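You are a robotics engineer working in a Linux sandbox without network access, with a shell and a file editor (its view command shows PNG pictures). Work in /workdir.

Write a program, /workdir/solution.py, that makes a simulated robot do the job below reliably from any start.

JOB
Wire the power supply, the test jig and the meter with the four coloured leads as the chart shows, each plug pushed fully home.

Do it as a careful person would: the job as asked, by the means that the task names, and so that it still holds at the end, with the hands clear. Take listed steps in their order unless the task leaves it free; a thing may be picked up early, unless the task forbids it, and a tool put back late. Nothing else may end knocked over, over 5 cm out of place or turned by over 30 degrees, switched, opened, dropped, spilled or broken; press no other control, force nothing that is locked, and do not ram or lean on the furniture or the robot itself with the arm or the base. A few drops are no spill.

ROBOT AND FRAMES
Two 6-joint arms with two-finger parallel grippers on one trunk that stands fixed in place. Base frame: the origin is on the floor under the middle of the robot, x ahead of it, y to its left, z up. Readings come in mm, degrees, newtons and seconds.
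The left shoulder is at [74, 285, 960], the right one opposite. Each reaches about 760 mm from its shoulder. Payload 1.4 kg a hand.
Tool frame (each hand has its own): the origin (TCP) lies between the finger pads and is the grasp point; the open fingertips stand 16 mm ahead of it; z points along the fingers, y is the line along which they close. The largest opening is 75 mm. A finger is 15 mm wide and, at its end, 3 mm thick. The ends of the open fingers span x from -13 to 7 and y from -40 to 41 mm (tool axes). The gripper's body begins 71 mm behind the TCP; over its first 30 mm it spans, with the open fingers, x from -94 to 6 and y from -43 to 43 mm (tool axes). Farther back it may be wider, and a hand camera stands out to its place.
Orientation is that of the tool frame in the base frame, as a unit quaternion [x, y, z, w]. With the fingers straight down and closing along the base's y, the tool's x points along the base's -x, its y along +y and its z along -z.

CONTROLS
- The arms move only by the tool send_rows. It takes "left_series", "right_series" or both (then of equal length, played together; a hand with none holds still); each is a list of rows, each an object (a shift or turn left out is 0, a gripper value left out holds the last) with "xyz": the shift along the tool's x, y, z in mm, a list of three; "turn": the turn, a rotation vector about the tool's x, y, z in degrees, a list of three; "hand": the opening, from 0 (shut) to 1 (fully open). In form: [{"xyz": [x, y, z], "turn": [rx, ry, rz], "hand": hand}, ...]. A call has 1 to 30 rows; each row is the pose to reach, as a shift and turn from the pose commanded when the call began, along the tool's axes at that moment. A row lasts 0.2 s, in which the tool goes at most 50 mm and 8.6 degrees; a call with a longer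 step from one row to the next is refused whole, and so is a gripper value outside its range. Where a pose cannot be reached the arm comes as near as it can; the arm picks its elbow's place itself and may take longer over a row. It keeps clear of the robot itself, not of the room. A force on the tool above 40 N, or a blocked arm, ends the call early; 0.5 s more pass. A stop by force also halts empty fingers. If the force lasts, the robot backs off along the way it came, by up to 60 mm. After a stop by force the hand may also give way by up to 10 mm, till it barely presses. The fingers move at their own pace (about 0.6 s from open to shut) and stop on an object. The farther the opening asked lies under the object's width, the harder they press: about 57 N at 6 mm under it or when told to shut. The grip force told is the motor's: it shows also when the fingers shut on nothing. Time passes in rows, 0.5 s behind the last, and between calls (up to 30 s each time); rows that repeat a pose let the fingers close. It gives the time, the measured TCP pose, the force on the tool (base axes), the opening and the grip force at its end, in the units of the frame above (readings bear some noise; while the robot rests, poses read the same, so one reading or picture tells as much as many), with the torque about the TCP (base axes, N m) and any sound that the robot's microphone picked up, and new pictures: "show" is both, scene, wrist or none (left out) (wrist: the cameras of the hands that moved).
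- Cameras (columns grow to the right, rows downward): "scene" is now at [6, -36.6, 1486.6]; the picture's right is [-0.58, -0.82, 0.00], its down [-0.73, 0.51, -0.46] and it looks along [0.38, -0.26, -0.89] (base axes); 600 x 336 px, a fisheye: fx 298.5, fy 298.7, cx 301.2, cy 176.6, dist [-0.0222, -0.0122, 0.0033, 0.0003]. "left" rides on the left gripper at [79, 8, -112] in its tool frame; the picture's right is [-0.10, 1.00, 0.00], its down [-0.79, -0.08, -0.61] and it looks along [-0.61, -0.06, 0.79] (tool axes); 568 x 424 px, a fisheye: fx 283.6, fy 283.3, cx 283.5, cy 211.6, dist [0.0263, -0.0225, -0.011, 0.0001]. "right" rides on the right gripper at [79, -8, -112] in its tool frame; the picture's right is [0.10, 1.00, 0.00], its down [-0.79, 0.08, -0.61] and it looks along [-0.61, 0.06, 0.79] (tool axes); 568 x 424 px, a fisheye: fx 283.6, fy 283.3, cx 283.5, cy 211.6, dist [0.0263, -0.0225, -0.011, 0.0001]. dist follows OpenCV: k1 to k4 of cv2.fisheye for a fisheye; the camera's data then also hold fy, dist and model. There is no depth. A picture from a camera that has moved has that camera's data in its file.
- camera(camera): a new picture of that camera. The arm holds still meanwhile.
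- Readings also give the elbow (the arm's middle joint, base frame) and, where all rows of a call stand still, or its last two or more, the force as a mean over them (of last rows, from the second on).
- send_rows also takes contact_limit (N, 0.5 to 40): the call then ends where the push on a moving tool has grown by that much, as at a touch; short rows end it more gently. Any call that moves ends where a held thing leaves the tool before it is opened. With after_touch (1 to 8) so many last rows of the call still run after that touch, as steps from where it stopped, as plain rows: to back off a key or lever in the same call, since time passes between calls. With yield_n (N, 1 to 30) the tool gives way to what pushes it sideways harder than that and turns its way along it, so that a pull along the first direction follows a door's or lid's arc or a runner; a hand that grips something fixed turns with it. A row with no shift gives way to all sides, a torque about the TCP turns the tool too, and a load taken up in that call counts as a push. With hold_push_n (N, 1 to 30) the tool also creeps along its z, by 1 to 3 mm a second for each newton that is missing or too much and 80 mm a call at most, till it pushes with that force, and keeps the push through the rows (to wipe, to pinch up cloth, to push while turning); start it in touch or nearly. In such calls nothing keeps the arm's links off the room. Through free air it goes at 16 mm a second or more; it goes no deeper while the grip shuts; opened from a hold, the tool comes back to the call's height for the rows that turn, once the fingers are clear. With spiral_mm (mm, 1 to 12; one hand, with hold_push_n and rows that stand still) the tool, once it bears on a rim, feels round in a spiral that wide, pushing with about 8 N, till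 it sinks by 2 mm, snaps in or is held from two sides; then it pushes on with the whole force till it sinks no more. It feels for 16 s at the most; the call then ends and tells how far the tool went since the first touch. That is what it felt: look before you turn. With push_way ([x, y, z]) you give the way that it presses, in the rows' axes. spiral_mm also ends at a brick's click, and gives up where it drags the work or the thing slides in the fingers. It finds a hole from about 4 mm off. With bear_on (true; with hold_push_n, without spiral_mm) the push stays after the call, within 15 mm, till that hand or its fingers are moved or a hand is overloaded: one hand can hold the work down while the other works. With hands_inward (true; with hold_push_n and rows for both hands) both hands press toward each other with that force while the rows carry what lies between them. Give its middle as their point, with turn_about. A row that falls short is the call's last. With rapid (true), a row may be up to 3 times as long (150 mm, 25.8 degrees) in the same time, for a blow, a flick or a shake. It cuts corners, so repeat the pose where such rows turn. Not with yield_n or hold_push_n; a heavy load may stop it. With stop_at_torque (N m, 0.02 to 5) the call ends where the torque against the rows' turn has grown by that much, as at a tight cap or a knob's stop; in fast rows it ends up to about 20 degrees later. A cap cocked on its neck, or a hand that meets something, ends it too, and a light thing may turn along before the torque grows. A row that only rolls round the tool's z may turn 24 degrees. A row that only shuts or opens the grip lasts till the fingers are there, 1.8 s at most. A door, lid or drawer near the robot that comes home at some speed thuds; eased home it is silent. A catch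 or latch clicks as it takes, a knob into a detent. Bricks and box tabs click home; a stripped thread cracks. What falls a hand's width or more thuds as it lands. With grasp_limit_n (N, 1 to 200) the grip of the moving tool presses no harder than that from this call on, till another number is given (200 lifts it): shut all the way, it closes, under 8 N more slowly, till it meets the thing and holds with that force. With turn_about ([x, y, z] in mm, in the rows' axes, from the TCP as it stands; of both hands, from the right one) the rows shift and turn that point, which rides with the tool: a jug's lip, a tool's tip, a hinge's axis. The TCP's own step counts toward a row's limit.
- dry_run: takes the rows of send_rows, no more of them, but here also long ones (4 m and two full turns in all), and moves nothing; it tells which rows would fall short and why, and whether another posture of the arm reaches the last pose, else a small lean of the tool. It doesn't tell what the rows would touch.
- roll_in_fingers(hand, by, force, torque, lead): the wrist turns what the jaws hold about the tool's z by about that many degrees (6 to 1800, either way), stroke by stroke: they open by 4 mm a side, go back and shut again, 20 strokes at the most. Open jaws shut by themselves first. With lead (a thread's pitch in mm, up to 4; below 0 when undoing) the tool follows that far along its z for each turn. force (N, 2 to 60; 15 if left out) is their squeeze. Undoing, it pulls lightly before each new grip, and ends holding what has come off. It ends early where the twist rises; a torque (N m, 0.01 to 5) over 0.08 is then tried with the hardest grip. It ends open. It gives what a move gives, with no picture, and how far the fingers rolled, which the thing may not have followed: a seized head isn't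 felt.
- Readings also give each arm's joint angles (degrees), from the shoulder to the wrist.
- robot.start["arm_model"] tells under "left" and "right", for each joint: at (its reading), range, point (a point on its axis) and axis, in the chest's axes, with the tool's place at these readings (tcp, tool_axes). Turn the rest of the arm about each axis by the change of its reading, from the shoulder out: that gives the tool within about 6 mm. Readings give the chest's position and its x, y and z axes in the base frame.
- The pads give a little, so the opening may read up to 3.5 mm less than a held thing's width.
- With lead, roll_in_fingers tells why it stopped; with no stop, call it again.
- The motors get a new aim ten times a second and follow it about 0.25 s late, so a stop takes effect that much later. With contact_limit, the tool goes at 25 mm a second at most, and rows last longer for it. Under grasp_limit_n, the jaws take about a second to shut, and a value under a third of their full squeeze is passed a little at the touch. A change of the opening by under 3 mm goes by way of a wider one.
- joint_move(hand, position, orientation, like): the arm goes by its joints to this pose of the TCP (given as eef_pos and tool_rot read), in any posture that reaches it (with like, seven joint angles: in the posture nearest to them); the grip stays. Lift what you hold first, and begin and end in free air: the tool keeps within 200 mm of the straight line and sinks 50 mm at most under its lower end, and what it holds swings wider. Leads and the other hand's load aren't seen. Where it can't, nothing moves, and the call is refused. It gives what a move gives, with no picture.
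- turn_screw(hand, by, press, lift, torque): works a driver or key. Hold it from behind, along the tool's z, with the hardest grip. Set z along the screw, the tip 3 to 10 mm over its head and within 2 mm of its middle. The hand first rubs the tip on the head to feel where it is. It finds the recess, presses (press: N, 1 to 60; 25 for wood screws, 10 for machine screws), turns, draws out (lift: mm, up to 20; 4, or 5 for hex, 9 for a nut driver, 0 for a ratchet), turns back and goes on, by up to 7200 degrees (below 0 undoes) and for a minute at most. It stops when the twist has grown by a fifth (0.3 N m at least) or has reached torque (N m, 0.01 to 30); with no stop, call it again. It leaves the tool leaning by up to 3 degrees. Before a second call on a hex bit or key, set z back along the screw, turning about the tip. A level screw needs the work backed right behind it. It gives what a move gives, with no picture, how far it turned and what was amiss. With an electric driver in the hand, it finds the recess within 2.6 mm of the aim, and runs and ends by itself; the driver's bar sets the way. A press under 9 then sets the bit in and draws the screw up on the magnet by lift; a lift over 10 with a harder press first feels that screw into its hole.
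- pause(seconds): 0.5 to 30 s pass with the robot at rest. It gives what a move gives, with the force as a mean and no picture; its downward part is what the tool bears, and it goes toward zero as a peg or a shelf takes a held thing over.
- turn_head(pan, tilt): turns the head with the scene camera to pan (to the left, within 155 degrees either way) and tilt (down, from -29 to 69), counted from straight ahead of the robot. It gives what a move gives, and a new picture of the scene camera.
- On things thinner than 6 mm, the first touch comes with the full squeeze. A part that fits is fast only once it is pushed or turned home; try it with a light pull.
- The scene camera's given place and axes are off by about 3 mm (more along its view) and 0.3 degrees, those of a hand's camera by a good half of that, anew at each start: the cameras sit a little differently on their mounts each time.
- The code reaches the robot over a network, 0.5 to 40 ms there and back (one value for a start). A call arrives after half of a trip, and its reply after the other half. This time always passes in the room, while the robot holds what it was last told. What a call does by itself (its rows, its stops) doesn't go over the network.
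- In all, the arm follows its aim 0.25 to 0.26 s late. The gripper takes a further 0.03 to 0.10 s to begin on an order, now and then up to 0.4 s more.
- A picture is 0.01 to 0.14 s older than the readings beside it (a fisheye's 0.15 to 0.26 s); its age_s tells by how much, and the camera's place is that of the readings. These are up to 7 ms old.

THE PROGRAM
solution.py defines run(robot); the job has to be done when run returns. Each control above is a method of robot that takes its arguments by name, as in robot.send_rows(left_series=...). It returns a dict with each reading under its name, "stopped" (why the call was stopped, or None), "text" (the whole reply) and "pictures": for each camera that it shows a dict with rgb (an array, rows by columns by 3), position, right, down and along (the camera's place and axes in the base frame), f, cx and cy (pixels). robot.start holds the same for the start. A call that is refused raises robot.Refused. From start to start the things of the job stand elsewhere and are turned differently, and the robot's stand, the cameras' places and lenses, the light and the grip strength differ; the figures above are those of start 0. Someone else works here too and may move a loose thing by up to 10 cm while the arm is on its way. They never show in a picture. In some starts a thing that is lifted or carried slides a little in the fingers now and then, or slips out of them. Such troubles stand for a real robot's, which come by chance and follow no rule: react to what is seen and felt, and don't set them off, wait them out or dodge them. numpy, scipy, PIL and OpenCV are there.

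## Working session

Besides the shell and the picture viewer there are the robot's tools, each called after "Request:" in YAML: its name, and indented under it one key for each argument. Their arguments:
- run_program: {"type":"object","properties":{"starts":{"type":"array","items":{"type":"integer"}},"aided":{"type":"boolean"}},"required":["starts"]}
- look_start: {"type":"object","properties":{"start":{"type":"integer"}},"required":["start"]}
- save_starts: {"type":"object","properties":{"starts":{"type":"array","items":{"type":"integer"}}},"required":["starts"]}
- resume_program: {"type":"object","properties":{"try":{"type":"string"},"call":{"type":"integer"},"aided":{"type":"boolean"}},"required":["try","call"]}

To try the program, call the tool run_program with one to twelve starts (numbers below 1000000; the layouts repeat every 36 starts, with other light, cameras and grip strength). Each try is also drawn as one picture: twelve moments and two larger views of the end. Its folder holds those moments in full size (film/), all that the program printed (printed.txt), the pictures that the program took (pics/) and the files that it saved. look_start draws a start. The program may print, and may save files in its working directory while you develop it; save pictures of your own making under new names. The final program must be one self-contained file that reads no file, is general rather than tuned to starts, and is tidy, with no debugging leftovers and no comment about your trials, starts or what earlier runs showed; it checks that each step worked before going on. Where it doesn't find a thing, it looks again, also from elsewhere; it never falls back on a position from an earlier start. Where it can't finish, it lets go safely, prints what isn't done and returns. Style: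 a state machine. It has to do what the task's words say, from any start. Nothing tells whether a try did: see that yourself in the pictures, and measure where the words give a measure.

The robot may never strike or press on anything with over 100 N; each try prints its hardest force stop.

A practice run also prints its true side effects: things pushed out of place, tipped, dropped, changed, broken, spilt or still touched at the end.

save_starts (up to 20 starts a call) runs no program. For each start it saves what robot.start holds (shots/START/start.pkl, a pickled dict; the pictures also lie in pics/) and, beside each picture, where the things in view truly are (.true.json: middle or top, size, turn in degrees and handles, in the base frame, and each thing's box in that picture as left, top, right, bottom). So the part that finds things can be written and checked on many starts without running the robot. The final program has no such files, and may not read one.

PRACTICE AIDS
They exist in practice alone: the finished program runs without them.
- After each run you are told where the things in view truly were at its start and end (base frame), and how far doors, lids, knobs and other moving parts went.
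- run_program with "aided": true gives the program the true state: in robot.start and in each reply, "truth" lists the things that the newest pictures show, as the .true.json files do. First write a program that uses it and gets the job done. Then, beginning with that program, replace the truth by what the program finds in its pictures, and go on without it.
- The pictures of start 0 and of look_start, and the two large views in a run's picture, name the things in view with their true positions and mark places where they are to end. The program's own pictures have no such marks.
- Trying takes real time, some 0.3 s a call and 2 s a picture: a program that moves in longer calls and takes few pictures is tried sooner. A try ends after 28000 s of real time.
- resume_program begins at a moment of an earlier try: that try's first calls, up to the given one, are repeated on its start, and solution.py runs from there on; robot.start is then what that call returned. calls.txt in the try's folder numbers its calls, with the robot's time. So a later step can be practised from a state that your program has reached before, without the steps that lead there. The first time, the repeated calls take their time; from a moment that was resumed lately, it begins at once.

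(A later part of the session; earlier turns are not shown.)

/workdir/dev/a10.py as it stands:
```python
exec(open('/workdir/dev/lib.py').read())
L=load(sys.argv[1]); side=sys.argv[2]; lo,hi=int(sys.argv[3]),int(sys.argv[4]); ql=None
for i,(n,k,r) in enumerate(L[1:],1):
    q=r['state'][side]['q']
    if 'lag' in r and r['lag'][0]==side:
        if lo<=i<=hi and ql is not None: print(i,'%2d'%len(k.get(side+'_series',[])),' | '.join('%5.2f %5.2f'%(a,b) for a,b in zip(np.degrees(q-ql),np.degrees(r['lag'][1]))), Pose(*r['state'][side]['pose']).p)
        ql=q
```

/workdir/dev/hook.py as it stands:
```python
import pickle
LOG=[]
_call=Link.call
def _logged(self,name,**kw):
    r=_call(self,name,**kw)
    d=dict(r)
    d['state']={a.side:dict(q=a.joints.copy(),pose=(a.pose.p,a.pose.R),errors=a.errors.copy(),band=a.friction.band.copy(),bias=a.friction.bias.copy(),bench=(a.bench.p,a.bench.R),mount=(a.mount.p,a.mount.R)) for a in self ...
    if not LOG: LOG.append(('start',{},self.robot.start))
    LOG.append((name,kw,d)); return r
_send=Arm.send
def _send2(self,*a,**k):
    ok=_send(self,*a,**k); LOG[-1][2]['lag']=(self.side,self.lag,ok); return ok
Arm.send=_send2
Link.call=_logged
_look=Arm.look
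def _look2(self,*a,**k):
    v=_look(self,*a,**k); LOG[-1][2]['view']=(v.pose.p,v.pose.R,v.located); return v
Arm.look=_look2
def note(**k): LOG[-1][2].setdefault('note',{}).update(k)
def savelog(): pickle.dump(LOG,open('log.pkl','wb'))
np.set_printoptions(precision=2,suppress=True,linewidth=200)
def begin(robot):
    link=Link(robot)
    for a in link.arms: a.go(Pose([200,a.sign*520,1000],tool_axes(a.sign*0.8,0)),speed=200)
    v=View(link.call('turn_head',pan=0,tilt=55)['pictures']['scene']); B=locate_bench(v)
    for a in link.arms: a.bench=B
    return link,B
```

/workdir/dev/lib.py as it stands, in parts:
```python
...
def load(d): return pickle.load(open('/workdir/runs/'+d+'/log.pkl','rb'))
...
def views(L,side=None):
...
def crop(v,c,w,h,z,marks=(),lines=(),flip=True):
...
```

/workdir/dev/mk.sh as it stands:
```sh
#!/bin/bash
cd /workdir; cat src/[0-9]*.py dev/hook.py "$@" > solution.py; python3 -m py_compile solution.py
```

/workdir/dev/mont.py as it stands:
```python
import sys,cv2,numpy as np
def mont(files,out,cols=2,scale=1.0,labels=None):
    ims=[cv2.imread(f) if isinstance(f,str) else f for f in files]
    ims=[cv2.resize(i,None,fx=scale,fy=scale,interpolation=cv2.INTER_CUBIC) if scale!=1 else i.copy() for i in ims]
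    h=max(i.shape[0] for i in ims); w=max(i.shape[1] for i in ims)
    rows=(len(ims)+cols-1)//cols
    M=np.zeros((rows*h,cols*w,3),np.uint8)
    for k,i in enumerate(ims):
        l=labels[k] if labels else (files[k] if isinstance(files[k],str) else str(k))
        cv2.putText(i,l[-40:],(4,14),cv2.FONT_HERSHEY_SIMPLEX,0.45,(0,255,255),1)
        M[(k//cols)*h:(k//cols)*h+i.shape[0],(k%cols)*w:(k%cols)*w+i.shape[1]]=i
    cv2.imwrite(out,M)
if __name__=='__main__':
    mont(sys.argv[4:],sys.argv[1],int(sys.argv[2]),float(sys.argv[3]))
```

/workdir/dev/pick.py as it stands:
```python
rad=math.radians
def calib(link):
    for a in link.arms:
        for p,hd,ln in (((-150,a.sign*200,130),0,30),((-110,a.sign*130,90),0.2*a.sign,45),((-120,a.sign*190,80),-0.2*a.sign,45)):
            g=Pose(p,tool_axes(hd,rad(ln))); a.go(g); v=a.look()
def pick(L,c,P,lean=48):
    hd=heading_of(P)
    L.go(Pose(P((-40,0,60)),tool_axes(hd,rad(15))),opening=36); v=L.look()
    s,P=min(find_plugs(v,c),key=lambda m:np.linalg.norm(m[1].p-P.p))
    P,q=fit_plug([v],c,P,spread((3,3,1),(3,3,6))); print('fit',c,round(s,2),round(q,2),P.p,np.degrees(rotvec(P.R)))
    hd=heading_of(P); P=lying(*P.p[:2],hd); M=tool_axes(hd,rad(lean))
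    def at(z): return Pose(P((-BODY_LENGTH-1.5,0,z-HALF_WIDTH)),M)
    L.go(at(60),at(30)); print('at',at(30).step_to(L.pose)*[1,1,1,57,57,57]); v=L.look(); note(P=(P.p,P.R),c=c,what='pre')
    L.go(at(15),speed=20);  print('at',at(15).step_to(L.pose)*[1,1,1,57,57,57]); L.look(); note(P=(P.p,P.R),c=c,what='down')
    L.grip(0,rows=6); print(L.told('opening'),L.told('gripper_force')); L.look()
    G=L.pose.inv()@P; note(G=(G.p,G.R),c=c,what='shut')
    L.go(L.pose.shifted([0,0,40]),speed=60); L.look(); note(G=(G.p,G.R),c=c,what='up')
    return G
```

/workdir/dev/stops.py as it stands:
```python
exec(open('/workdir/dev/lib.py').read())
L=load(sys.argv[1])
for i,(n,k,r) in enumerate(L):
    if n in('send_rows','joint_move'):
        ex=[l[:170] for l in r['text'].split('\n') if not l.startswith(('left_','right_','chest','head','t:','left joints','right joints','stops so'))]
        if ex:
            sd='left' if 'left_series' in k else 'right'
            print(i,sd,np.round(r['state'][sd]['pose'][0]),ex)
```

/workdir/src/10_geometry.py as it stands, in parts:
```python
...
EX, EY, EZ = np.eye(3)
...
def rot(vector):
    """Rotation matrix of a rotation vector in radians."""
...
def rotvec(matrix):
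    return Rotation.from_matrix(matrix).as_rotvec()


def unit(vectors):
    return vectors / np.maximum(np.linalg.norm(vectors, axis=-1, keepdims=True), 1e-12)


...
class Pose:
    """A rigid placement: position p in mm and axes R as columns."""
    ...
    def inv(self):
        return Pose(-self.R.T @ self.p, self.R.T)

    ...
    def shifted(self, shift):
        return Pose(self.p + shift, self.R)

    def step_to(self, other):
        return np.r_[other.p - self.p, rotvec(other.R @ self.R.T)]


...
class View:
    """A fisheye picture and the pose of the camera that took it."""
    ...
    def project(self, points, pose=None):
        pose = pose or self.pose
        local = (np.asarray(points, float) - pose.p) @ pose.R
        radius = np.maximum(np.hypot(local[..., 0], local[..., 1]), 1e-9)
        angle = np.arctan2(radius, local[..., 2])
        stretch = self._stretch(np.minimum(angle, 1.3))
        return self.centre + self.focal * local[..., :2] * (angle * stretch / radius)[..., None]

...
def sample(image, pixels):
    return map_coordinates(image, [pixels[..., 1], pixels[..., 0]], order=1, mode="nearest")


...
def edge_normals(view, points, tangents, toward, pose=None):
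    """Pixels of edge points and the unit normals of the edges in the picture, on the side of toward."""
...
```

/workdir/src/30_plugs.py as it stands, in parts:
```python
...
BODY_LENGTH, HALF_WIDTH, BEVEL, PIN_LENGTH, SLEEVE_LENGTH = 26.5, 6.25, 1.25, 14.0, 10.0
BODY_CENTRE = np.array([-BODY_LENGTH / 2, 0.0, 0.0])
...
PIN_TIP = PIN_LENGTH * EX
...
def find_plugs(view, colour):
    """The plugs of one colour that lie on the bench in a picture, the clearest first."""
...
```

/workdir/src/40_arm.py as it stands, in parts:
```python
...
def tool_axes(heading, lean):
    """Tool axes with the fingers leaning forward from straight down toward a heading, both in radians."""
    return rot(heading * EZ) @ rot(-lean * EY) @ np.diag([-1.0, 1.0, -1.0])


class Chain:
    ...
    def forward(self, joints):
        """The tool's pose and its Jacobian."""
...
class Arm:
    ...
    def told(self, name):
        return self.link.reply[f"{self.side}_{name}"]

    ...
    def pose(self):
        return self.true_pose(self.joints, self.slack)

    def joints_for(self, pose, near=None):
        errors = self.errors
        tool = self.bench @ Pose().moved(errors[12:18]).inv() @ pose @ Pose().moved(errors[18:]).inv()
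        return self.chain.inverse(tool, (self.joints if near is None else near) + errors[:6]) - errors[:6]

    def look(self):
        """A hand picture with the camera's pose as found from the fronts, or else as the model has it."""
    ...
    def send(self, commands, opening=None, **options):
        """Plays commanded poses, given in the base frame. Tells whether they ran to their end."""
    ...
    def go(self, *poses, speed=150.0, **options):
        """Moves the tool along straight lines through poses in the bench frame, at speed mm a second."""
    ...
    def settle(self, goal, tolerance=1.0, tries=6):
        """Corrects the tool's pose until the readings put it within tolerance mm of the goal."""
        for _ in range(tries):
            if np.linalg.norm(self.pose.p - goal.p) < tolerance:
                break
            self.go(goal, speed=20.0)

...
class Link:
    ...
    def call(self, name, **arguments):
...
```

Request:
run_program:
  starts: [1]
  aided: true

```text
start 1: the program ran to its end; ended at 253 s after 151 calls; force stops 0; side effects: none; picture: runs/013_start1/film.png
truly, at the start (base frame, mm): black test lead middle [351.0, 235.0, 743.0]; black plug middle [482.0, 265.0, 746.0], turned -111.0 degrees; black plug middle [428.0, 125.0, 746.0], turned -111.0 degrees; red test lead middle [284.0, -26.0, 744.0]; red plug middle [384.0, 62.0, 746.0], turned -84.0 degrees; red plug middle [406.0, -85.0, 746.0], turned -82.0 degrees; blue test lead middle [309.0, -54.0, 743.0]; blue plug middle [440.0, -17.0, 746.0], turned -107.0 degrees; blue plug middle [390.0, -159.0, 746.0], turned -108.0 degrees; yellow test lead middle [310.0, -240.0, 743.0]; yellow plug middle [444.0, -234.0, 746.0], turned -121.0 degrees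; yellow plug middle [366.0, -362.0, 746.0], turned -121.0 degrees
truly, at the end (base frame, mm): black test lead middle [350.0, 223.0, 743.0]; black plug middle [483.0, 263.0, 746.0], turned -98.0 degrees; black plug middle [435.0, 130.0, 746.0], turned -102.0 degrees; red test lead middle [285.0, -15.0, 744.0]; red plug middle [385.0, 60.0, 746.0], turned -89.0 degrees; red plug middle [409.0, -86.0, 746.0], turned -93.0 degrees; blue test lead middle [310.0, -52.0, 743.0]; blue plug middle [440.0, -15.0, 746.0], turned -107.0 degrees; blue plug middle [390.0, -159.0, 746.0], turned -107.0 degrees; yellow test lead middle [316.0, -197.0, 745.0]; yellow plug middle [450.0, -231.0, 746.0], turned -125.0 degrees; yellow plug middle [365.0, -293.0, 746.0], turned -118.0 degrees; carton of crimps middle [545.0, 460.0, 760.0], turned -91.0 degrees; carton of cable ties middle [545.0, 545.0, 760.0], turned -93.0 degrees; carton of ferrules middle [630.0, 460.0, 770.0], turned -87.0 degrees; carton of test clips middle [630.0, 545.0, 770.0], turned -89.0 degrees
fit black 0.66 0.98 [-95.63 121.02   5.32] [ -0.71  -3.48 -21.35]
at [-1.94  1.41 -1.88  0.3   0.63  0.74]
at [ 0.03  3.25 -0.93  0.08 -0.18 -0.41]
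11.8 51.5
-22 [0.61 0.95 1.04]
-17 [ 1.33 -0.18  1.66] [-0.15 -0.02  0.24] seen [ 1.53 -0.91  1.68] [ 1.39 -0.52  1.7 ]
-13 [-0.1  -0.58  1.12]
-10 [-0.85  1.39 -1.85] [0.09 0.06 0.21] seen [-0.6   1.08 -1.88] [-0.73  1.24 -1.79]
-7 [-1.56  0.27 -0.66]
-5 [-0.23  0.1  -0.13]
-4 [ 3.07 -1.41  3.28] [-0.33 -0.73 -0.18] seen [ 3.19 -1.46  2.89] [ 3.08 -1.42  3.14]
fit red 0.79 0.98 [-141.11   63.88    5.72] [-0.48 -0.62  5.89]
at [-3.1   1.09 -3.62 -0.11  0.72 -0.02]
at [ 0.99 -3.16  1.59 -0.49  0.04 -0.19]
11.8 51.0
-22 [-1.23 -0.23  0.12]
-17 [1.95 0.43 0.83] [0.02 0.   0.12] seen [1.66 0.47 0.59] [1.86 0.43 0.69]
-13 [-1.22  1.21 -1.09]
-10 [1.13 0.41 1.57] [-0.18 -0.39  0.38] seen [0.99 0.36 1.63] [1.07 0.4  1.52]
-7 [-1.33  0.27 -0.76]
-5 [ 0.69 -0.11 -0.7 ]
-4 [-0.05 -0.26 -0.45] [-0.09 -0.27 -0.1 ] seen [-0.16 -0.12 -0.63] [-0.1  -0.2  -0.56]
fit yellow 0.8 0.89 [ -82.12 -238.61    5.61] [ -0.13  -0.03 -29.96]
at [-1.88  0.3  -2.17  0.65  0.22 -0.19]
at [ 2.92  1.07  2.09 -0.27 -0.16 -0.12]
11.8 51.5
-22 [-0.03 -0.29  0.94]
-17 [ 1.98 -0.04  1.18] [ 0.05 -0.09 -0.32] seen [1.43 0.34 1.26] [1.71 0.12 1.08]
-13 [ 0.81 -1.    0.3 ]
-10 [-2.11 -0.45 -1.12] [-0.13  0.13  0.11] seen [-2.72 -0.25 -1.03] [-2.34 -0.35 -1.18]
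-7 [-0.52  0.07 -0.68]
-5 [-0.81  1.   -0.29]
-4 [0.69 0.71 1.65] [ 0.33 -0.41 -0.06] seen [0.47 0.64 1.81] [0.61 0.7  1.62]
fit blue 0.8 0.93 [-84.91 -20.31   5.51] [ -0.93  -1.   -17.67]
at [ 0.73  3.4  -2.64  0.27  0.21  0.13]
at [-0.53 -0.18 -0.7  -0.05 -0.02  0.19]
11.8 51.3
-22 [2.8  1.29 3.09]
-17 [-2.27 -2.06 -1.55] [-0.35  0.33 -0.15] seen [-2.52 -2.11 -1.18] [-2.33 -2.07 -1.49]
-13 [1.22 0.99 1.09]
-10 [-1.53 -0.85 -2.1 ] [ 0.25  0.15 -0.15] seen [-1.51 -0.98 -1.75] [-1.52 -0.92 -2.06]
-7 [1.54 2.   2.58]
-5 [1.19 0.77 0.  ]
-4 [ 0.35  0.09 -0.19] [-0.09 -0.37  0.06] seen [ 0.21  0.08 -0.03] [ 0.33  0.09 -0.17]
```

```bash
cd /workdir; python3 dev/stops.py 013_start1 | head; python3 dev/a10.py 013_start1 left 28 90
```

```text
30 16  2.35 -0.37 | -0.06  0.95 | 18.53 -0.79 | -40.17 -0.58 | 11.47 -0.28 | -4.08 -0.94 [-72.46 103.11  48.33]
31  6 -0.25 -0.45 |  0.12  1.00 | -0.01 -1.01 | -0.09 -0.31 |  0.03 -0.56 | -0.26 -0.74 [-72.42 103.37  47.73]
33  8 -0.56 -0.30 |  0.08  1.10 | -1.18 -1.02 | -0.12 -0.19 | -0.04 -0.52 | -0.44 -0.66 [-64.18 103.36  52.86]
34  7 -0.22 -0.26 |  0.75  1.16 | -1.30 -0.72 |  0.24 -0.43 | -0.12 -0.48 | -0.12 -0.84 [-58.5  102.13  53.29]
37  6 -0.20 -0.33 |  0.42  1.32 | -0.55 -0.73 |  0.06 -0.49 | -0.17 -0.51 | -0.27 -0.96 [-55.94 101.85  52.69]
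38  6 -0.34 -0.29 |  0.69  1.17 | -0.42 -0.93 | -0.18 -0.30 | -0.07 -0.64 | -0.29 -1.01 [-53.67 103.71  49.84]
41  6 -0.09 -0.39 |  0.13  1.24 | -0.43 -1.20 |  0.03 -0.22 | -0.21 -0.72 | -0.69 -0.57 [-51.38 102.97  50.89]
42  6 -0.20 -0.45 |  0.37  1.22 | -0.60 -1.30 | -0.04 -0.06 | -0.07 -0.87 |  0.02 -0.59 [-48.1  102.71  51.24]
43  5 -0.21 -0.37 |  0.05  1.28 | -0.72 -0.94 |  0.08  0.15 | -0.30 -0.75 |  0.04 -0.63 [-43.85 101.28  54.33]
47 12 -4.07  0.29 | -4.42  1.05 | 25.56 -1.33 | -26.07 -0.83 | -17.31 -0.50 | -16.53 -0.64 [-116.75  131.1    22.9 ]
48  4 -0.06  0.35 | -0.03  1.08 |  0.01 -1.34 |  0.02 -0.84 | -0.04 -0.46 | -0.04 -0.60 [-116.65  131.41   23.  ]
49  9 -0.64 -0.22 | -18.20 -1.29 | -3.52 -0.85 | 22.31  0.85 | -2.09 -0.63 | -2.83 -0.68 [-116.46  131.54  101.32]
51 14 13.98  0.48 | 18.79  1.16 | -34.23 -0.90 | 54.75  0.66 |  8.08 -0.56 | 42.28  1.05 [-183.56   59.18   65.7 ]
53 13  9.87  0.47 | -0.91  0.92 | 26.26  0.70 | -46.87 -1.10 | 26.36  0.90 |  0.86  0.59 [-172.06   62.09   26.38]
55  8  0.11  0.42 |  2.70  1.06 | -0.62 -0.75 | -3.06 -1.36 |  0.20  1.22 | -0.40 -0.78 [-167.97   57.85   16.59]
57  6  0.02  0.41 | -0.01  1.07 |  0.06 -0.82 | -0.25 -1.11 |  0.36  0.86 | -0.03 -0.75 [-166.96   58.28   17.36]
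59  9 -0.48 -0.20 | -7.83 -1.52 | -0.92 -0.94 |  8.66  0.61 | -0.21  0.13 | -0.33 -0.49 [-166.74   59.26   56.57]
61 10 -13.12 -0.47 | 13.29  1.21 | -37.07 -0.91 | 37.35  0.35 | -23.18 -0.83 | -9.64 -1.11 [-101.62   47.82   71.69]
64 16  2.69 -0.35 | -1.75  1.11 | 20.01 -1.02 | -39.03 -0.64 | 12.85 -0.10 | -5.79 -0.88 [-70.64  50.79  50.27]
65  6 -0.32 -0.40 |  0.01  1.25 | -0.03 -1.18 | -0.09 -0.39 |  0.04 -0.42 | -0.36 -0.64 [-70.3   50.92  50.49]
67 10 -0.15 -0.50 |  0.44  1.33 | -1.49 -1.29 |  0.04 -0.43 | -0.07 -0.35 | -0.01 -0.63 [-63.38  47.05  54.46]
68  8 -0.60 -0.34 |  0.94  1.19 | -1.56 -0.89 |  0.17 -0.59 |  0.00 -0.37 | -0.34 -0.48 [-55.26  47.46  54.91]
71  5 -0.12 -0.37 |  0.35  1.22 | -0.13 -1.24 | -0.21 -0.38 |  0.01 -0.56 | -0.13 -0.53 [-54.43  48.19  53.  ]
72  7 -0.30 -0.36 |  0.33  1.25 | -1.00 -1.03 |  0.17 -0.55 | -0.09 -0.82 | -0.02 -0.79 [-49.14  47.28  55.4 ]
75  6 -0.21 -0.38 |  0.34  1.35 | -0.23 -1.33 |  0.02 -0.44 | -0.55 -0.70 | -0.46 -0.73 [-48.56  47.46  53.3 ]
76  6 -0.25 -0.36 |  0.55  1.10 | -0.87 -1.12 |  0.09 -0.40 | -0.09 -0.75 | -0.27 -0.60 [-44.57  47.07  53.25]
77  6 -0.00 -0.40 | -0.00  1.11 |  0.02 -1.50 | -0.13  0.25 |  0.05 -0.79 | -0.05 -0.56 [-44.33  46.95  53.45]
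81 12 12.72  0.34 | -6.80  1.03 | 23.52  0.36 | -7.95 -0.89 | 10.71  1.07 | 16.90  1.00 [-166.34   56.9    17.54]
82  4  0.06  0.28 | -0.08  1.12 |  0.13  0.24 | -0.32 -0.56 |  0.12  0.94 | -0.07  1.07 [-166.06   56.46   18.28]
83  9 -0.80 -0.14 | -14.93 -1.06 | -3.79 -1.50 | 18.90  1.17 |  0.23  1.01 |  0.08  1.22 [-164.61   59.44   99.39]
84 21 -67.71 -0.42 | -13.54  1.24 | -4.06 -1.31 | 22.68  0.96 | -45.08 -1.10 | -60.16 -0.86 [-150.53  401.31  149.41]
```

```bash
cd /workdir; cat > dev/e9.py <<'E'
def run(robot):
    try:
        link,B=begin(robot); A=link.arms[0]
        A.go(Pose((-90,80,90),tool_axes(0,math.radians(48))))
        aim=A.joints+A.lag; out=[]
        for way,step,n in ((1,.1,60),(-1,.1,60),(1,.1,60),(-1,.4,15),(1,.4,15)):
            for k in range(n):
                aim=aim+way*math.radians(step)*np.array([-1,1,-1,1,-1,-1])
                A.send([A.chain.forward(aim)[0]]*2); out.append((way,step,aim.copy(),A.joints.copy()))
        pickle.dump(out,open('ramp.pkl','wb'))
    finally:
        savelog()
E
dev/mk.sh dev/e9.py
cat > dev/plot.py <<'E'
import numpy as np,cv2
def plot(series,w=600,h=260,title=''):
    im=np.full((h,w,3),255,np.uint8); X=np.concatenate([s[0] for s in series]); Y=np.concatenate([s[1] for s in series])
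    x0,x1,y0,y1=X.min(),X.max()+1e-9,Y.min(),Y.max()+1e-9
    T=lambda x,y:(int(45+(x-x0)/(x1-x0)*(w-55)),int(h-22-(y-y0)/(y1-y0)*(h-42)))
    for t in np.linspace(0,1,5):
        y=y0+t*(y1-y0); x=x0+t*(x1-x0); cv2.line(im,T(x0,y),T(x1,y),(225,225,225)); cv2.putText(im,'%.2f'%y,(0,T(x0,y)[1]),0,.38,(0,0,0)); cv2.putText(im,'%.1f'%x,(T(x,y0)[0]-14,h-5),0,.38,(0,0,0))
    C=[(200,0,0),(0,0,220),(0,150,0),(0,140,220),(180,0,180),(90,90,90)]
    for k,s in enumerate(series):
        P=[T(*p) for p in zip(s[0],s[1])]
        for a,b in zip(P,P[1:]): cv2.line(im,a,b,C[k%6],1,cv2.LINE_AA)
        for a in P: cv2.circle(im,a,2,C[k%6],-1)
    cv2.putText(im,title,(w//2,12),0,.45,(0,0,0)); return im
E
```

```text
(no output)
```

Request:
run_program:
  starts: [1]
  aided: true

```text
start 1: the program ran to its end; ended at 213 s after 214 calls; force stops 0; side effects: none; picture: runs/014_start1/film.png
truly, at the start (base frame, mm): black test lead middle [351.0, 235.0, 743.0]; black plug middle [482.0, 265.0, 746.0], turned -111.0 degrees; black plug middle [428.0, 125.0, 746.0], turned -111.0 degrees; red test lead middle [284.0, -26.0, 744.0]; red plug middle [384.0, 62.0, 746.0], turned -84.0 degrees; red plug middle [406.0, -85.0, 746.0], turned -82.0 degrees; blue test lead middle [309.0, -54.0, 743.0]; blue plug middle [440.0, -17.0, 746.0], turned -107.0 degrees; blue plug middle [390.0, -159.0, 746.0], turned -108.0 degrees; yellow test lead middle [310.0, -240.0, 743.0]; yellow plug middle [444.0, -234.0, 746.0], turned -121.0 degrees; yellow plug middle [366.0, -362.0, 746.0], turned -121.0 degrees
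truly, at the end (base frame, mm): black test lead middle [351.0, 235.0, 743.0]; black plug middle [482.0, 265.0, 746.0], turned -111.0 degrees; black plug middle [428.0, 125.0, 746.0], turned -111.0 degrees; red test lead middle [284.0, -26.0, 744.0]; red plug middle [384.0, 62.0, 746.0], turned -84.0 degrees; red plug middle [406.0, -85.0, 746.0], turned -82.0 degrees; blue test lead middle [309.0, -54.0, 743.0]; blue plug middle [440.0, -17.0, 746.0], turned -107.0 degrees; blue plug middle [390.0, -159.0, 746.0], turned -108.0 degrees; yellow test lead middle [310.0, -240.0, 743.0]; yellow plug middle [444.0, -234.0, 746.0], turned -121.0 degrees; yellow plug middle [366.0, -362.0, 746.0], turned -121.0 degrees; carton of crimps middle [545.0, 460.0, 760.0], turned -91.0 degrees; carton of ferrules middle [630.0, 460.0, 770.0], turned -87.0 degrees; spool of grey wire middle [545.0, -545.0, 763.0], turned -90.0 degrees; spool of purple wire middle [545.0, -460.0, 763.0], turned -90.0 degrees
```

```bash
cd /workdir; cat > dev/a14.py <<'E'
exec(open('/workdir/dev/lib.py').read())
from plot import plot
o=pickle.load(open('runs/014_start1/ramp.pkl','rb')); aim=np.degrees([r[2] for r in o]); q=np.degrees([r[3] for r in o])
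seg=[(0,60),(60,120),(120,180),(180,195),(195,210)]
mont([plot([(q[a:b,j],(aim-q)[a:b,j]) for a,b in seg],title='J%d'%(j+1),h=300) for j in range(6)],'v/a.png',2,1,['']*6)
E
python3 dev/a14.py
```

```text
(no output)
```

View /workdir/v/a.png

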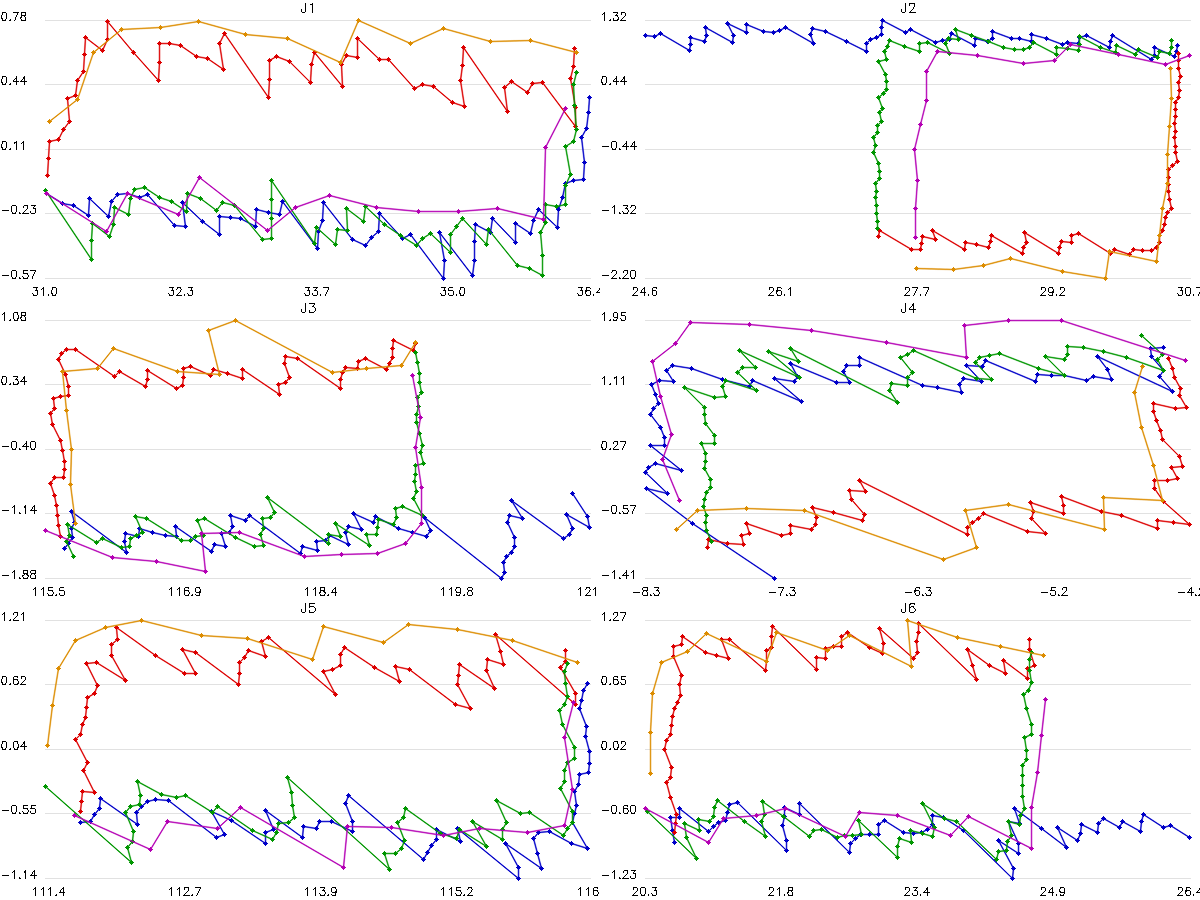

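```bash
cd /workdir; cat > dev/e10.py <<'E'
def extra(r): return [l[:400] for l in r['text'].split('\n') if not l.startswith(('left_','right_','chest','head','t:','left joints','right joints'))]
def run(robot):
    try:
        link,B=begin(robot); L,Rr=link.arms
        head=View(link.reply['pictures']['scene']); head.pose=B.inv()@head.told
        calib(link); c,sy='red',50; A,O=L,Rr
        Ps=sorted((p for s,p in find_plugs(head,c)[:2]),key=lambda p:abs(p.p[1]))
        O.go(O.pose.shifted([-30,0,80]),Pose((-150,O.sign*400,150),tool_axes(0,rad(30))))
        G=pick(A,c,Ps[0]); tip=G(PIN_TIP)
        def to(x,dy=0,dz=0,pitch=0): return Pose((x,sy+dy,43+dz),rot(rad(pitch)*EY))@Pose(-PIN_TIP)@G.inv()
        A.go(to(-40)); A.look()
        O.go(Pose((-85,sy+O.sign*190,80),tool_axes(-O.sign*rad(62),rad(25))),opening=75)
        for dy,dz in ((0,0),(2,0),(-2,2),(0,-3)):
            A.go(to(-20),speed=40); A.go(to(-4,dy,dz),speed=20); A.settle(to(-4,dy,dz),0.8); A.look(); O.look()
            print('from',A.pose(tip)-[0,sy,43],A.told('ft_force')); t0=link.reply['t']
            r=link.call('send_rows',left_series=[{}]*10,hold_push_n=15,spiral_mm=5,push_way=G.R[:,0].tolist())
            print(' to',A.pose(tip)-[0,sy,43],np.degrees(to(0).step_to(A.pose)[3:]),A.told('ft_force'),round(r['t']-t0,1),extra(r))
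            link.call('camera',camera='left'); O.look()
            A.command=A.reading
            for k in range(3):
                A.send([A.command.shifted(B.R@[-15,0,0])]*4); print('  back',A.pose(tip)-[0,sy,43],A.told('ft_force'))
                if A.pose(tip)[0]<-6: break
            O.look()
            g=A.chain.forward(A.joints_for(to(-30)))[0]
            r=link.call('joint_move',hand='left',position=g.p.tolist(),orientation=Rotation.from_matrix(g.R).as_quat().tolist()); A.command=g
    finally:
        savelog()
E
dev/mk.sh dev/pick.py dev/e10.py
```

```text
(no output)
```

Request:
run_program:
  starts: [1]
  aided: true

```text
start 1: the program ran to its end; ended at 172 s after 89 calls; force stops 0; side effects: ft red a is still touched; picture: runs/015_start1/film.png
truly, at the start (base frame, mm): black test lead middle [351.0, 235.0, 743.0]; black plug middle [482.0, 265.0, 746.0], turned -111.0 degrees; black plug middle [428.0, 125.0, 746.0], turned -111.0 degrees; red test lead middle [284.0, -26.0, 744.0]; red plug middle [384.0, 62.0, 746.0], turned -84.0 degrees; red plug middle [406.0, -85.0, 746.0], turned -82.0 degrees; blue test lead middle [309.0, -54.0, 743.0]; blue plug middle [440.0, -17.0, 746.0], turned -107.0 degrees; blue plug middle [390.0, -159.0, 746.0], turned -108.0 degrees; yellow test lead middle [310.0, -240.0, 743.0]; yellow plug middle [444.0, -234.0, 746.0], turned -121.0 degrees; yellow plug middle [366.0, -362.0, 746.0], turned -121.0 degrees
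truly, at the end (base frame, mm): black test lead middle [351.0, 235.0, 743.0]; black plug middle [482.0, 265.0, 746.0], turned -111.0 degrees; black plug middle [428.0, 125.0, 746.0], turned -111.0 degrees; red test lead middle [334.0, 11.0, 749.0]; red plug middle [471.0, 55.0, 766.0], turned -92.0 degrees; red plug middle [410.0, -88.0, 746.0], turned -103.0 degrees; blue test lead middle [309.0, -54.0, 743.0]; blue plug middle [440.0, -17.0, 746.0], turned -107.0 degrees; blue plug middle [390.0, -159.0, 746.0], turned -108.0 degrees; yellow test lead middle [310.0, -240.0, 743.0]; yellow plug middle [444.0, -234.0, 746.0], turned -121.0 degrees; yellow plug middle [366.0, -362.0, 746.0], turned -121.0 degrees; spool of purple wire middle [545.0, -460.0, 763.0], turned -90.0 degrees; spool of grey wire middle [545.0, -545.0, 763.0], turned -90.0 degrees; carton of ferrules middle [630.0, 460.0, 770.0], turned -87.0 degrees
fit red 0.79 1.0 [-141.01   63.93    5.66] [-0.18 -0.34  5.97]
at [-0.71  1.43 -0.93  0.45  0.36 -0.03]
at [ 0.01  0.58  0.3  -0.02  0.06  0.03]
11.8 51.0
from [-3.69 -0.19 -1.11] [1.2, -1.4, -0.9]
 to [ -0.1   -0.73 -15.8 ] [ 1.73  3.71 -1.77] [-10.5, 3.7, 3.8] 5.9 ['the left tool went since the first touch: [0.3, -1.1, -13.3]']
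  back [ -0.46  -0.63 -17.02] [2.2, -3.8, -0.6]
  back [ -2.94   1.32 -18.33] [7.2, -4.5, -4.0]
  back [-18.66  -0.28 -19.69] [7.3, -3.5, -4.2]
from [-3.72  1.55 -0.02] [-6.9, 6.6, 2.9]
 to [ 8.04 -2.58  1.09] [1.56 1.98 0.25] [-0.8, -0.6, 1.1] 6.6 ['the left tool went since the first touch: [8.4, -1.0, 1.1]', 'stopped in row 10 (left hand): it sank and bears again, or is held from two sides; the commanded pose is now the measured one']
  back [ 7.62 -2.19  1.47] [8.6, -3.5, -2.4]
  back [-17.03  -1.95  -7.56] [6.2, -3.2, -4.5]
from [-4.26 -2.3   1.17] [-0.8, 3.1, -3.9]
 to [ 2.44 -4.75 -1.55] [ 5.54 10.98 -3.27] [-14.9, -1.4, 7.4] 18.5 ['the left tool went since the first touch: [3.1, 0.3, -2.0]']
  back [ 2.08 -4.52 -1.72] [-6.1, -5.4, 6.3]
  back [ 1.5  -4.11 -1.98] [-1.9, -4.7, 4.1]
  back [ 1.44 -2.72 -1.94] [2.0, -4.2, 0.3]
from [-3.6   0.24 -2.99] [-5.9, 3.1, 3.2]
 to [  2.69  -0.75 -29.17] [ 5.16 16.29 -5.42] [-15.9, -0.5, 3.6] 18.7 ['the left tool went since the first touch: [4.8, 0.3, -3.0]']
  back [  2.48  -0.64 -34.77] [-0.8, -7.6, 0.2]
  back [  1.76   0.01 -35.19] [3.2, -5.6, -2.0]
  back [  1.94   3.25 -34.24] [4.9, -6.2, -4.4]
```

```bash
cd /workdir; cat > dev/side.py <<'E'
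exec(open('/workdir/dev/lib.py').read())
L=load(sys.argv[1]); VR=views(L,sys.argv[2]); sy=float(sys.argv[3]); lo=int(sys.argv[4]); n=int(sys.argv[5])
ims=[];lab=[]
for v in VR[lo:lo+n]:
    ims.append(crop(v,v.project([-16,sy,42]),75,52,4,[(v.project([0,sy,43]),(0,255,0))])); lab.append(str(v.i))
mont(ims,'v/a.png',4,1,lab)
E
python3 dev/side.py 015_start1 right 50 3 12
```

```text
(no output)
```

View /workdir/v/a.png

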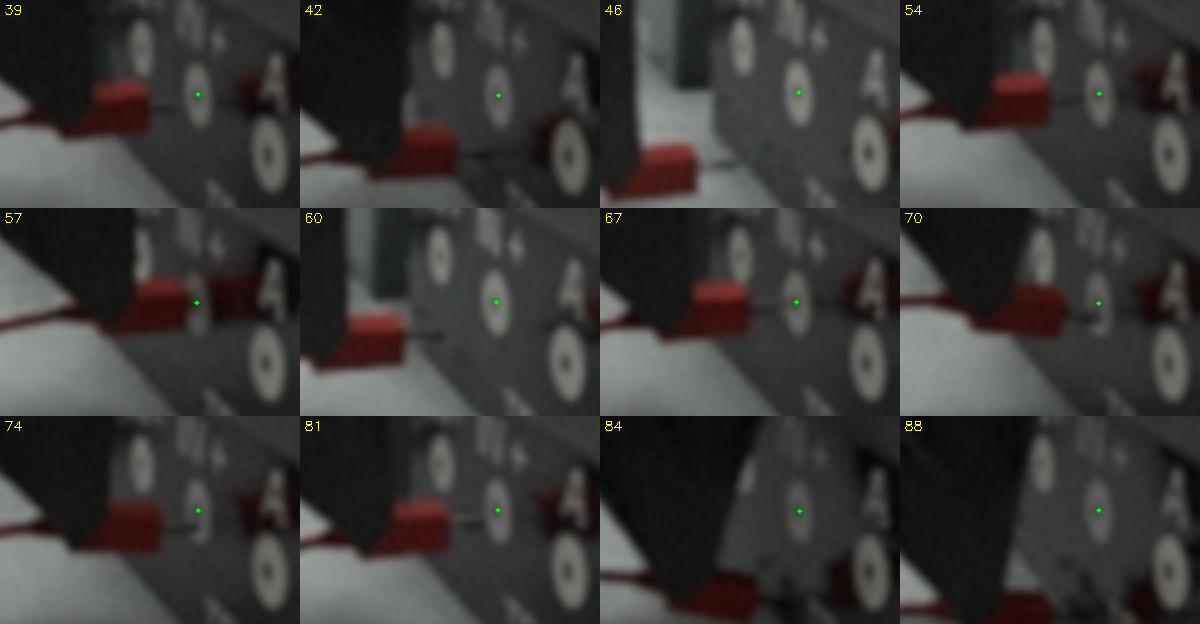

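```bash
cd /workdir; cat > dev/a15.py <<'E'
exec(open('/workdir/dev/lib.py').read())
import copy
L=load('013_start1'); ims=[];lab=[]
for v in views(L):
    if v.note.get('what') in ('up','tilt','x-28','x-10','x-4'):
        G=Pose(*v.note['G']); P=v.tool@G
        u=copy.copy(v); u.rgb=255*(v.rgb/255)**0.6
        ims.append(crop(u,v.project(P(BODY_CENTRE)),48,56,5)); lab.append(v.note['c']+' '+v.note['what'])
mont(ims,'v/a.png',5,1,lab)
E
python3 dev/a15.py
```

```text
(no output)
```

View /workdir/v/a.png

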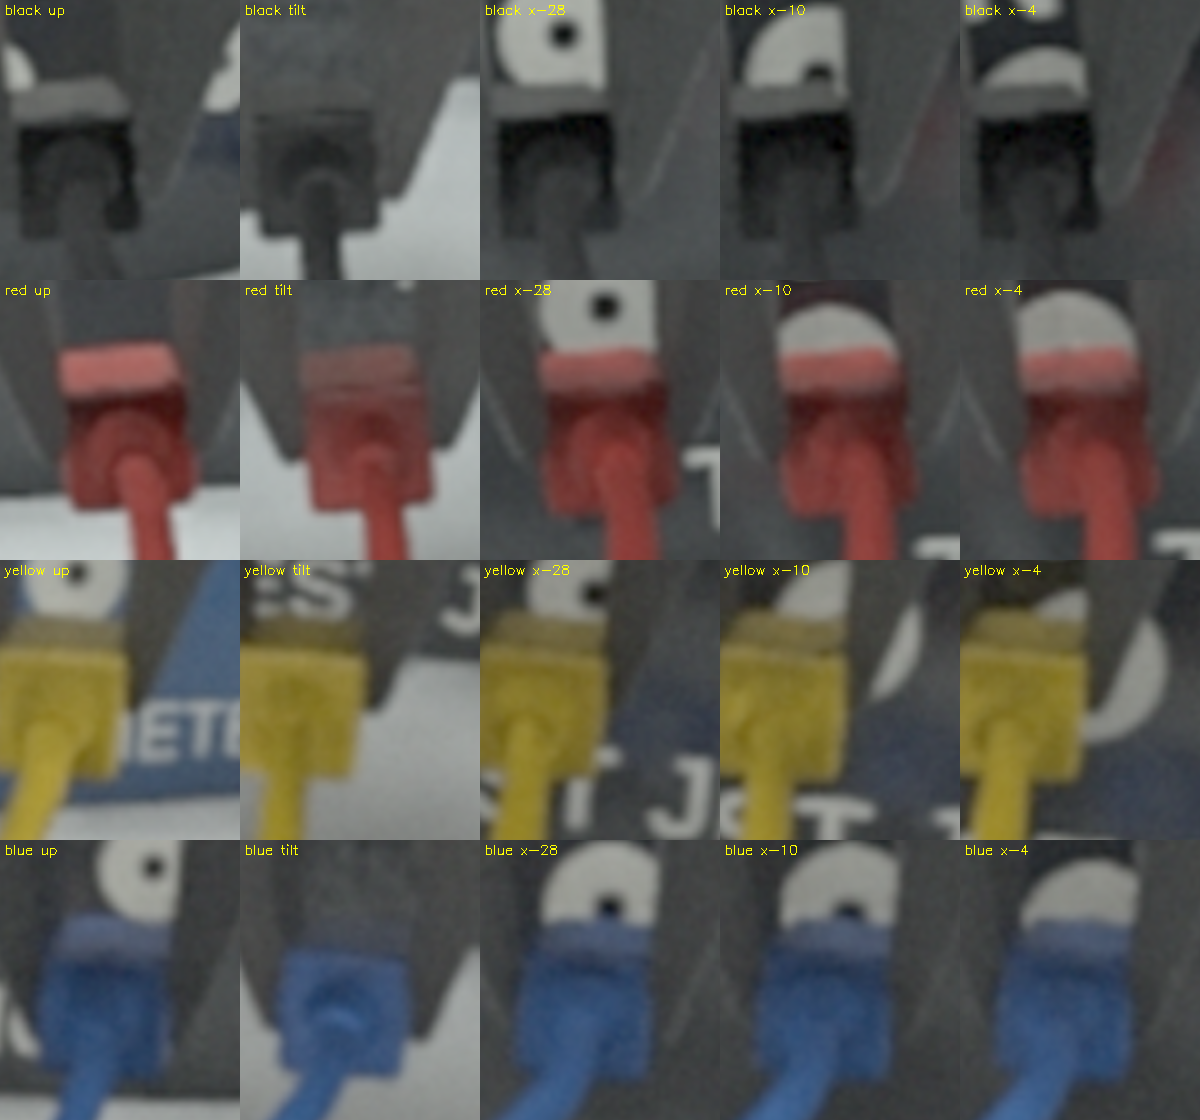

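```bash
cd /workdir; cat > src/35_held.py <<'E'
def held_edges():
    """The edges of a held plug that its own hand's camera sees: points, tangents and a way across them."""
    shares = np.linspace(-0.75, 0.75, 8)[:, None] * HALF_WIDTH
    corners = np.array([-0.85, -0.75, -0.65, -0.55, 0.55, 0.65, 0.75, 0.85])[:, None] * HALF_WIDTH
    rear, top, side = -BODY_LENGTH * EX, HALF_WIDTH * EZ, HALF_WIDTH * EY
    edges = ((top + shares * EY, EY, EZ), (rear + top + shares * EY, EY, EZ), (rear - top + corners * EY, EY, EZ),
             (rear + side + shares * EZ, EZ, EY), (rear - side + shares * EZ, EZ, EY))
    return tuple(np.array(column) for column in zip(*edges))


HELD_POINTS, HELD_TANGENTS, HELD_ACROSS = held_edges()
HELD_PIVOT = np.array([5.0 - BODY_LENGTH, 0.0, 0.0])


def edge_profiles(view, pose, points, tangents, across, offsets):
    """For straight edges, the mean change of colour across each at these offsets in pixels, and their normals."""
    count = points.shape[1]
    pixels, normals = edge_normals(view, pose(points.reshape(-1, 3)), np.repeat(tangents, count, axis=0) @ pose.R.T,
                                   np.repeat(across, count, axis=0) @ pose.R.T)
    pixels, normals = pixels.reshape(-1, count, 2), normals.reshape(-1, count, 2)
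    lines = pixels[:, :, None] + offsets[:, None] * normals[:, :, None]
    colours = np.stack([sample(view.rgb[..., k], lines).mean(axis=1) for k in range(3)], axis=-1)
    pitch = offsets[1] - offsets[0]
    slope = np.linalg.norm(gaussian_filter1d(colours, 0.7 / pitch, axis=1, order=1), axis=-1) / pitch
    level = gaussian_filter1d(colours.mean(axis=-1), 1.5 / pitch, axis=1)
    return slope, slope / (level + 15), normals


def fit_held(view, guess, sigma):
    """The pose of the plug between the fingers, near a guess, and the clarity of its weakest edges."""
    offsets = np.arange(-18, 18.1, 0.25)
    pose = guess
    for doubt in (sigma, np.minimum(sigma, (0.3, 0.3, 1.5))):
        slope, clarity, normals = edge_profiles(view, pose, HELD_POINTS, HELD_TANGENTS, HELD_ACROSS, offsets)
        middles, normals = HELD_POINTS.mean(axis=1), unit(normals.mean(axis=1))
        effects = np.stack([((view.project(slid(pose, change)(middles)) - view.project(pose(middles)))
                             * normals).sum(axis=1) for change in np.eye(3)], axis=1)
        steps = np.linspace(-3, 3, 31)
        trials = np.stack(np.meshgrid(steps, steps, steps), axis=-1).reshape(-1, 3)
        places = (trials * doubt) @ effects.T
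        merit = sum(np.sqrt(np.minimum(np.interp(places[:, k], offsets, clarity[k], 0, 0), 0.3))
                    for k in range(len(middles)))
        best = (merit - 0.02 * (trials ** 2).sum(axis=1)).argmax()
        near = np.abs(offsets - places[best][:, None]) < 1.1
        peaks = np.where(near, slope, 0).argmax(axis=1)
        clear = clarity[np.arange(len(peaks)), peaks]
        weights = np.minimum(clear / 0.15, 1.0) / 0.3
        change = np.linalg.lstsq(np.vstack([effects * weights[:, None], np.diag(1 / doubt)]),
                                 np.r_[offsets[peaks] * weights, trials[best]], rcond=None)[0]
        pose = slid(pose, change)
    return pose, clear, offsets[peaks] - effects @ change


def slid(pose, change):
    """A plug's pose after it has slid sideways and upward by so many mm and nosed down by so many degrees."""
    turn = rot(math.radians(change[2]) * EY)
    return pose @ Pose(HELD_PIVOT - turn @ HELD_PIVOT + (0.0, change[0], change[1]), turn)


E
sed -i 's/BODY_LENGTH, HALF_WIDTH, BEVEL, PIN_LENGTH, SLEEVE_LENGTH = .*/BODY_LENGTH, HALF_WIDTH, BEVEL, PIN_LENGTH, SLEEVE_LENGTH = 26.5, 6.4, 1.25, 14.0, 10.0/' src/30_plugs.py
cat > dev/a16.py <<'E'
exec(open('/workdir/dev/lib.py').read())
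import copy
L=load('013_start1'); ims=[];lab=[]
for v in views(L):
    if v.note.get('what') in ('up','tilt','x-28','x-10','x-4'):
        G=Pose(*v.note['G']); G=Pose(G.p*[1,0,1],tool_axes(0,math.radians(48)).T); P0=v.tool@G
        P,clear,res=fit_held(v,P0,np.array([1.5,1.5,4.]))
        D=P0.inv()@P
        print('%-7s%-5s'%(v.note['c'],v.note['what']),'rear',D(HELD_PIVOT)[1:],'tip',D(PIN_TIP)[1:],'pitch %.1f'%np.degrees(rotvec(D.R))[1],clear,res)
        u=copy.copy(v); u.rgb=255*(v.rgb/255)**0.6
        ims.append(crop(u,v.project(P(BODY_CENTRE)),48,50,5,[(v.project(P(HELD_POINTS[:,::7].reshape(-1,3))),(0,255,0))])); lab.append(v.note['c']+' '+v.note['what'])
mont(ims,'v/a.png',5,1,lab)
E
python3 dev/a16.py
```

```text
black  up    rear [ 2.54 -1.6 ] tip [ 2.54 -1.25] pitch -0.6 [0.18 0.49 0.31 0.29 0.44] [-0.09 -0.74  0.78 -0.87  0.88]
black  tilt  rear [ 2.6  -1.87] tip [ 2.6  -6.93] pitch 8.2 [0.17 0.17 0.65 0.32 0.39] [-0.01 -0.12  0.13 -0.61  0.64]
black  x-28  rear [ 2.42 -1.49] tip [ 2.42 -1.93] pitch 0.7 [0.32 0.64 0.24 0.35 0.4 ] [-0.03 -0.38  0.39 -0.87  0.88]
black  x-10  rear [ 2.42 -2.16] tip [ 2.42 -7.69] pitch 9.0 [0.61 0.6  0.22 0.31 0.36] [-0.02 -0.53  0.49 -0.87  0.88]
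black  x-4   rear [2.36 1.45] tip [2.36 1.97] pitch -0.9 [0.55 0.32 0.02 0.27 0.29] [ 0.01 -0.03  0.95 -1.    1.  ]
red    up    rear [ 2.73 -0.91] tip [ 2.73 -0.42] pitch -0.8 [0.51 0.51 0.57 0.2  0.27] [-0.11 -0.7   0.81 -0.77  0.72]
red    tilt  rear [ 2.57 -0.55] tip [ 2.57 -0.88] pitch 0.5 [0.18 0.11 0.54 0.3  0.34] [ 0.    0.15 -0.09 -0.5   0.5 ]
red    x-28  rear [ 1.95 -0.91] tip [ 1.95 -1.29] pitch 0.6 [0.28 0.29 0.18 0.16 0.18] [-0.03 -0.33  0.42  0.87 -0.88]
red    x-10  rear [ 2.87 -1.  ] tip [ 2.87 -1.2 ] pitch 0.3 [0.26 0.33 0.18 0.16 0.18] [-0.04 -0.46  0.53 -0.25  0.25]
red    x-4   rear [ 2.87 -0.97] tip [ 2.87 -0.97] pitch -0.0 [0.21 0.31 0.18 0.17 0.16] [-0.04 -0.44  0.55 -0.25  0.25]
yellow up    rear [0.65 0.53] tip [ 0.65 -0.25] pitch 1.3 [0.28 0.2  0.25 0.21 0.26] [-0.05 -0.47  0.54  0.64 -0.61]
yellow tilt  rear [0.97 0.38] tip [ 0.97 -0.62] pitch 1.6 [0.26 0.36 0.19 0.15 0.15] [-0.07 -0.74  0.78 -0.39  0.36]
yellow x-28  rear [0.67 0.48] tip [ 0.67 -0.68] pitch 1.9 [0.2  0.16 0.22 0.3  0.28] [-0.07 -0.71  0.78  0.36 -0.39]
yellow x-10  rear [0.83 0.32] tip [ 0.83 -0.6 ] pitch 1.5 [0.15 0.16 0.38 0.44 0.42] [-0.06 -0.46  0.56  0.39 -0.36]
yellow x-4   rear [0.77 0.93] tip [0.77 4.32] pitch -5.5 [0.28 0.19 0.41 0.43 0.29] [-0.01  0.02 -0.03  0.28 -0.22]
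blue   up    rear [ 0.8 -2.8] tip [0.8  0.23] pitch -4.9 [0.18 0.14 0.46 0.13 0.15] [ 0.15  0.89 -0.9   0.77 -0.48]
blue   tilt  rear [-2.29 -1.95] tip [-2.29 -0.16] pitch -2.9 [0.02 0.13 0.01 0.07 0.21] [-0.28 -0.12  1.03  0.56 -0.19]
blue   x-28  rear [ 0.87 -1.5 ] tip [ 0.87 -2.36] pitch 1.4 [0.25 0.14 0.14 0.2  0.22] [-0.04 -0.58  0.7   0.11 -0.14]
blue   x-10  rear [ 0.86 -1.12] tip [0.86 1.35] pitch -4.0 [0.14 0.17 0.11 0.18 0.2 ] [-0.04 -0.22  0.56  0.38 -0.37]
blue   x-4   rear [0.92 0.71] tip [ 0.92 -3.5 ] pitch 6.8 [0.28 0.26 0.02 0.17 0.17] [ 0.01  0.1  -1.39  0.14 -0.11]
```

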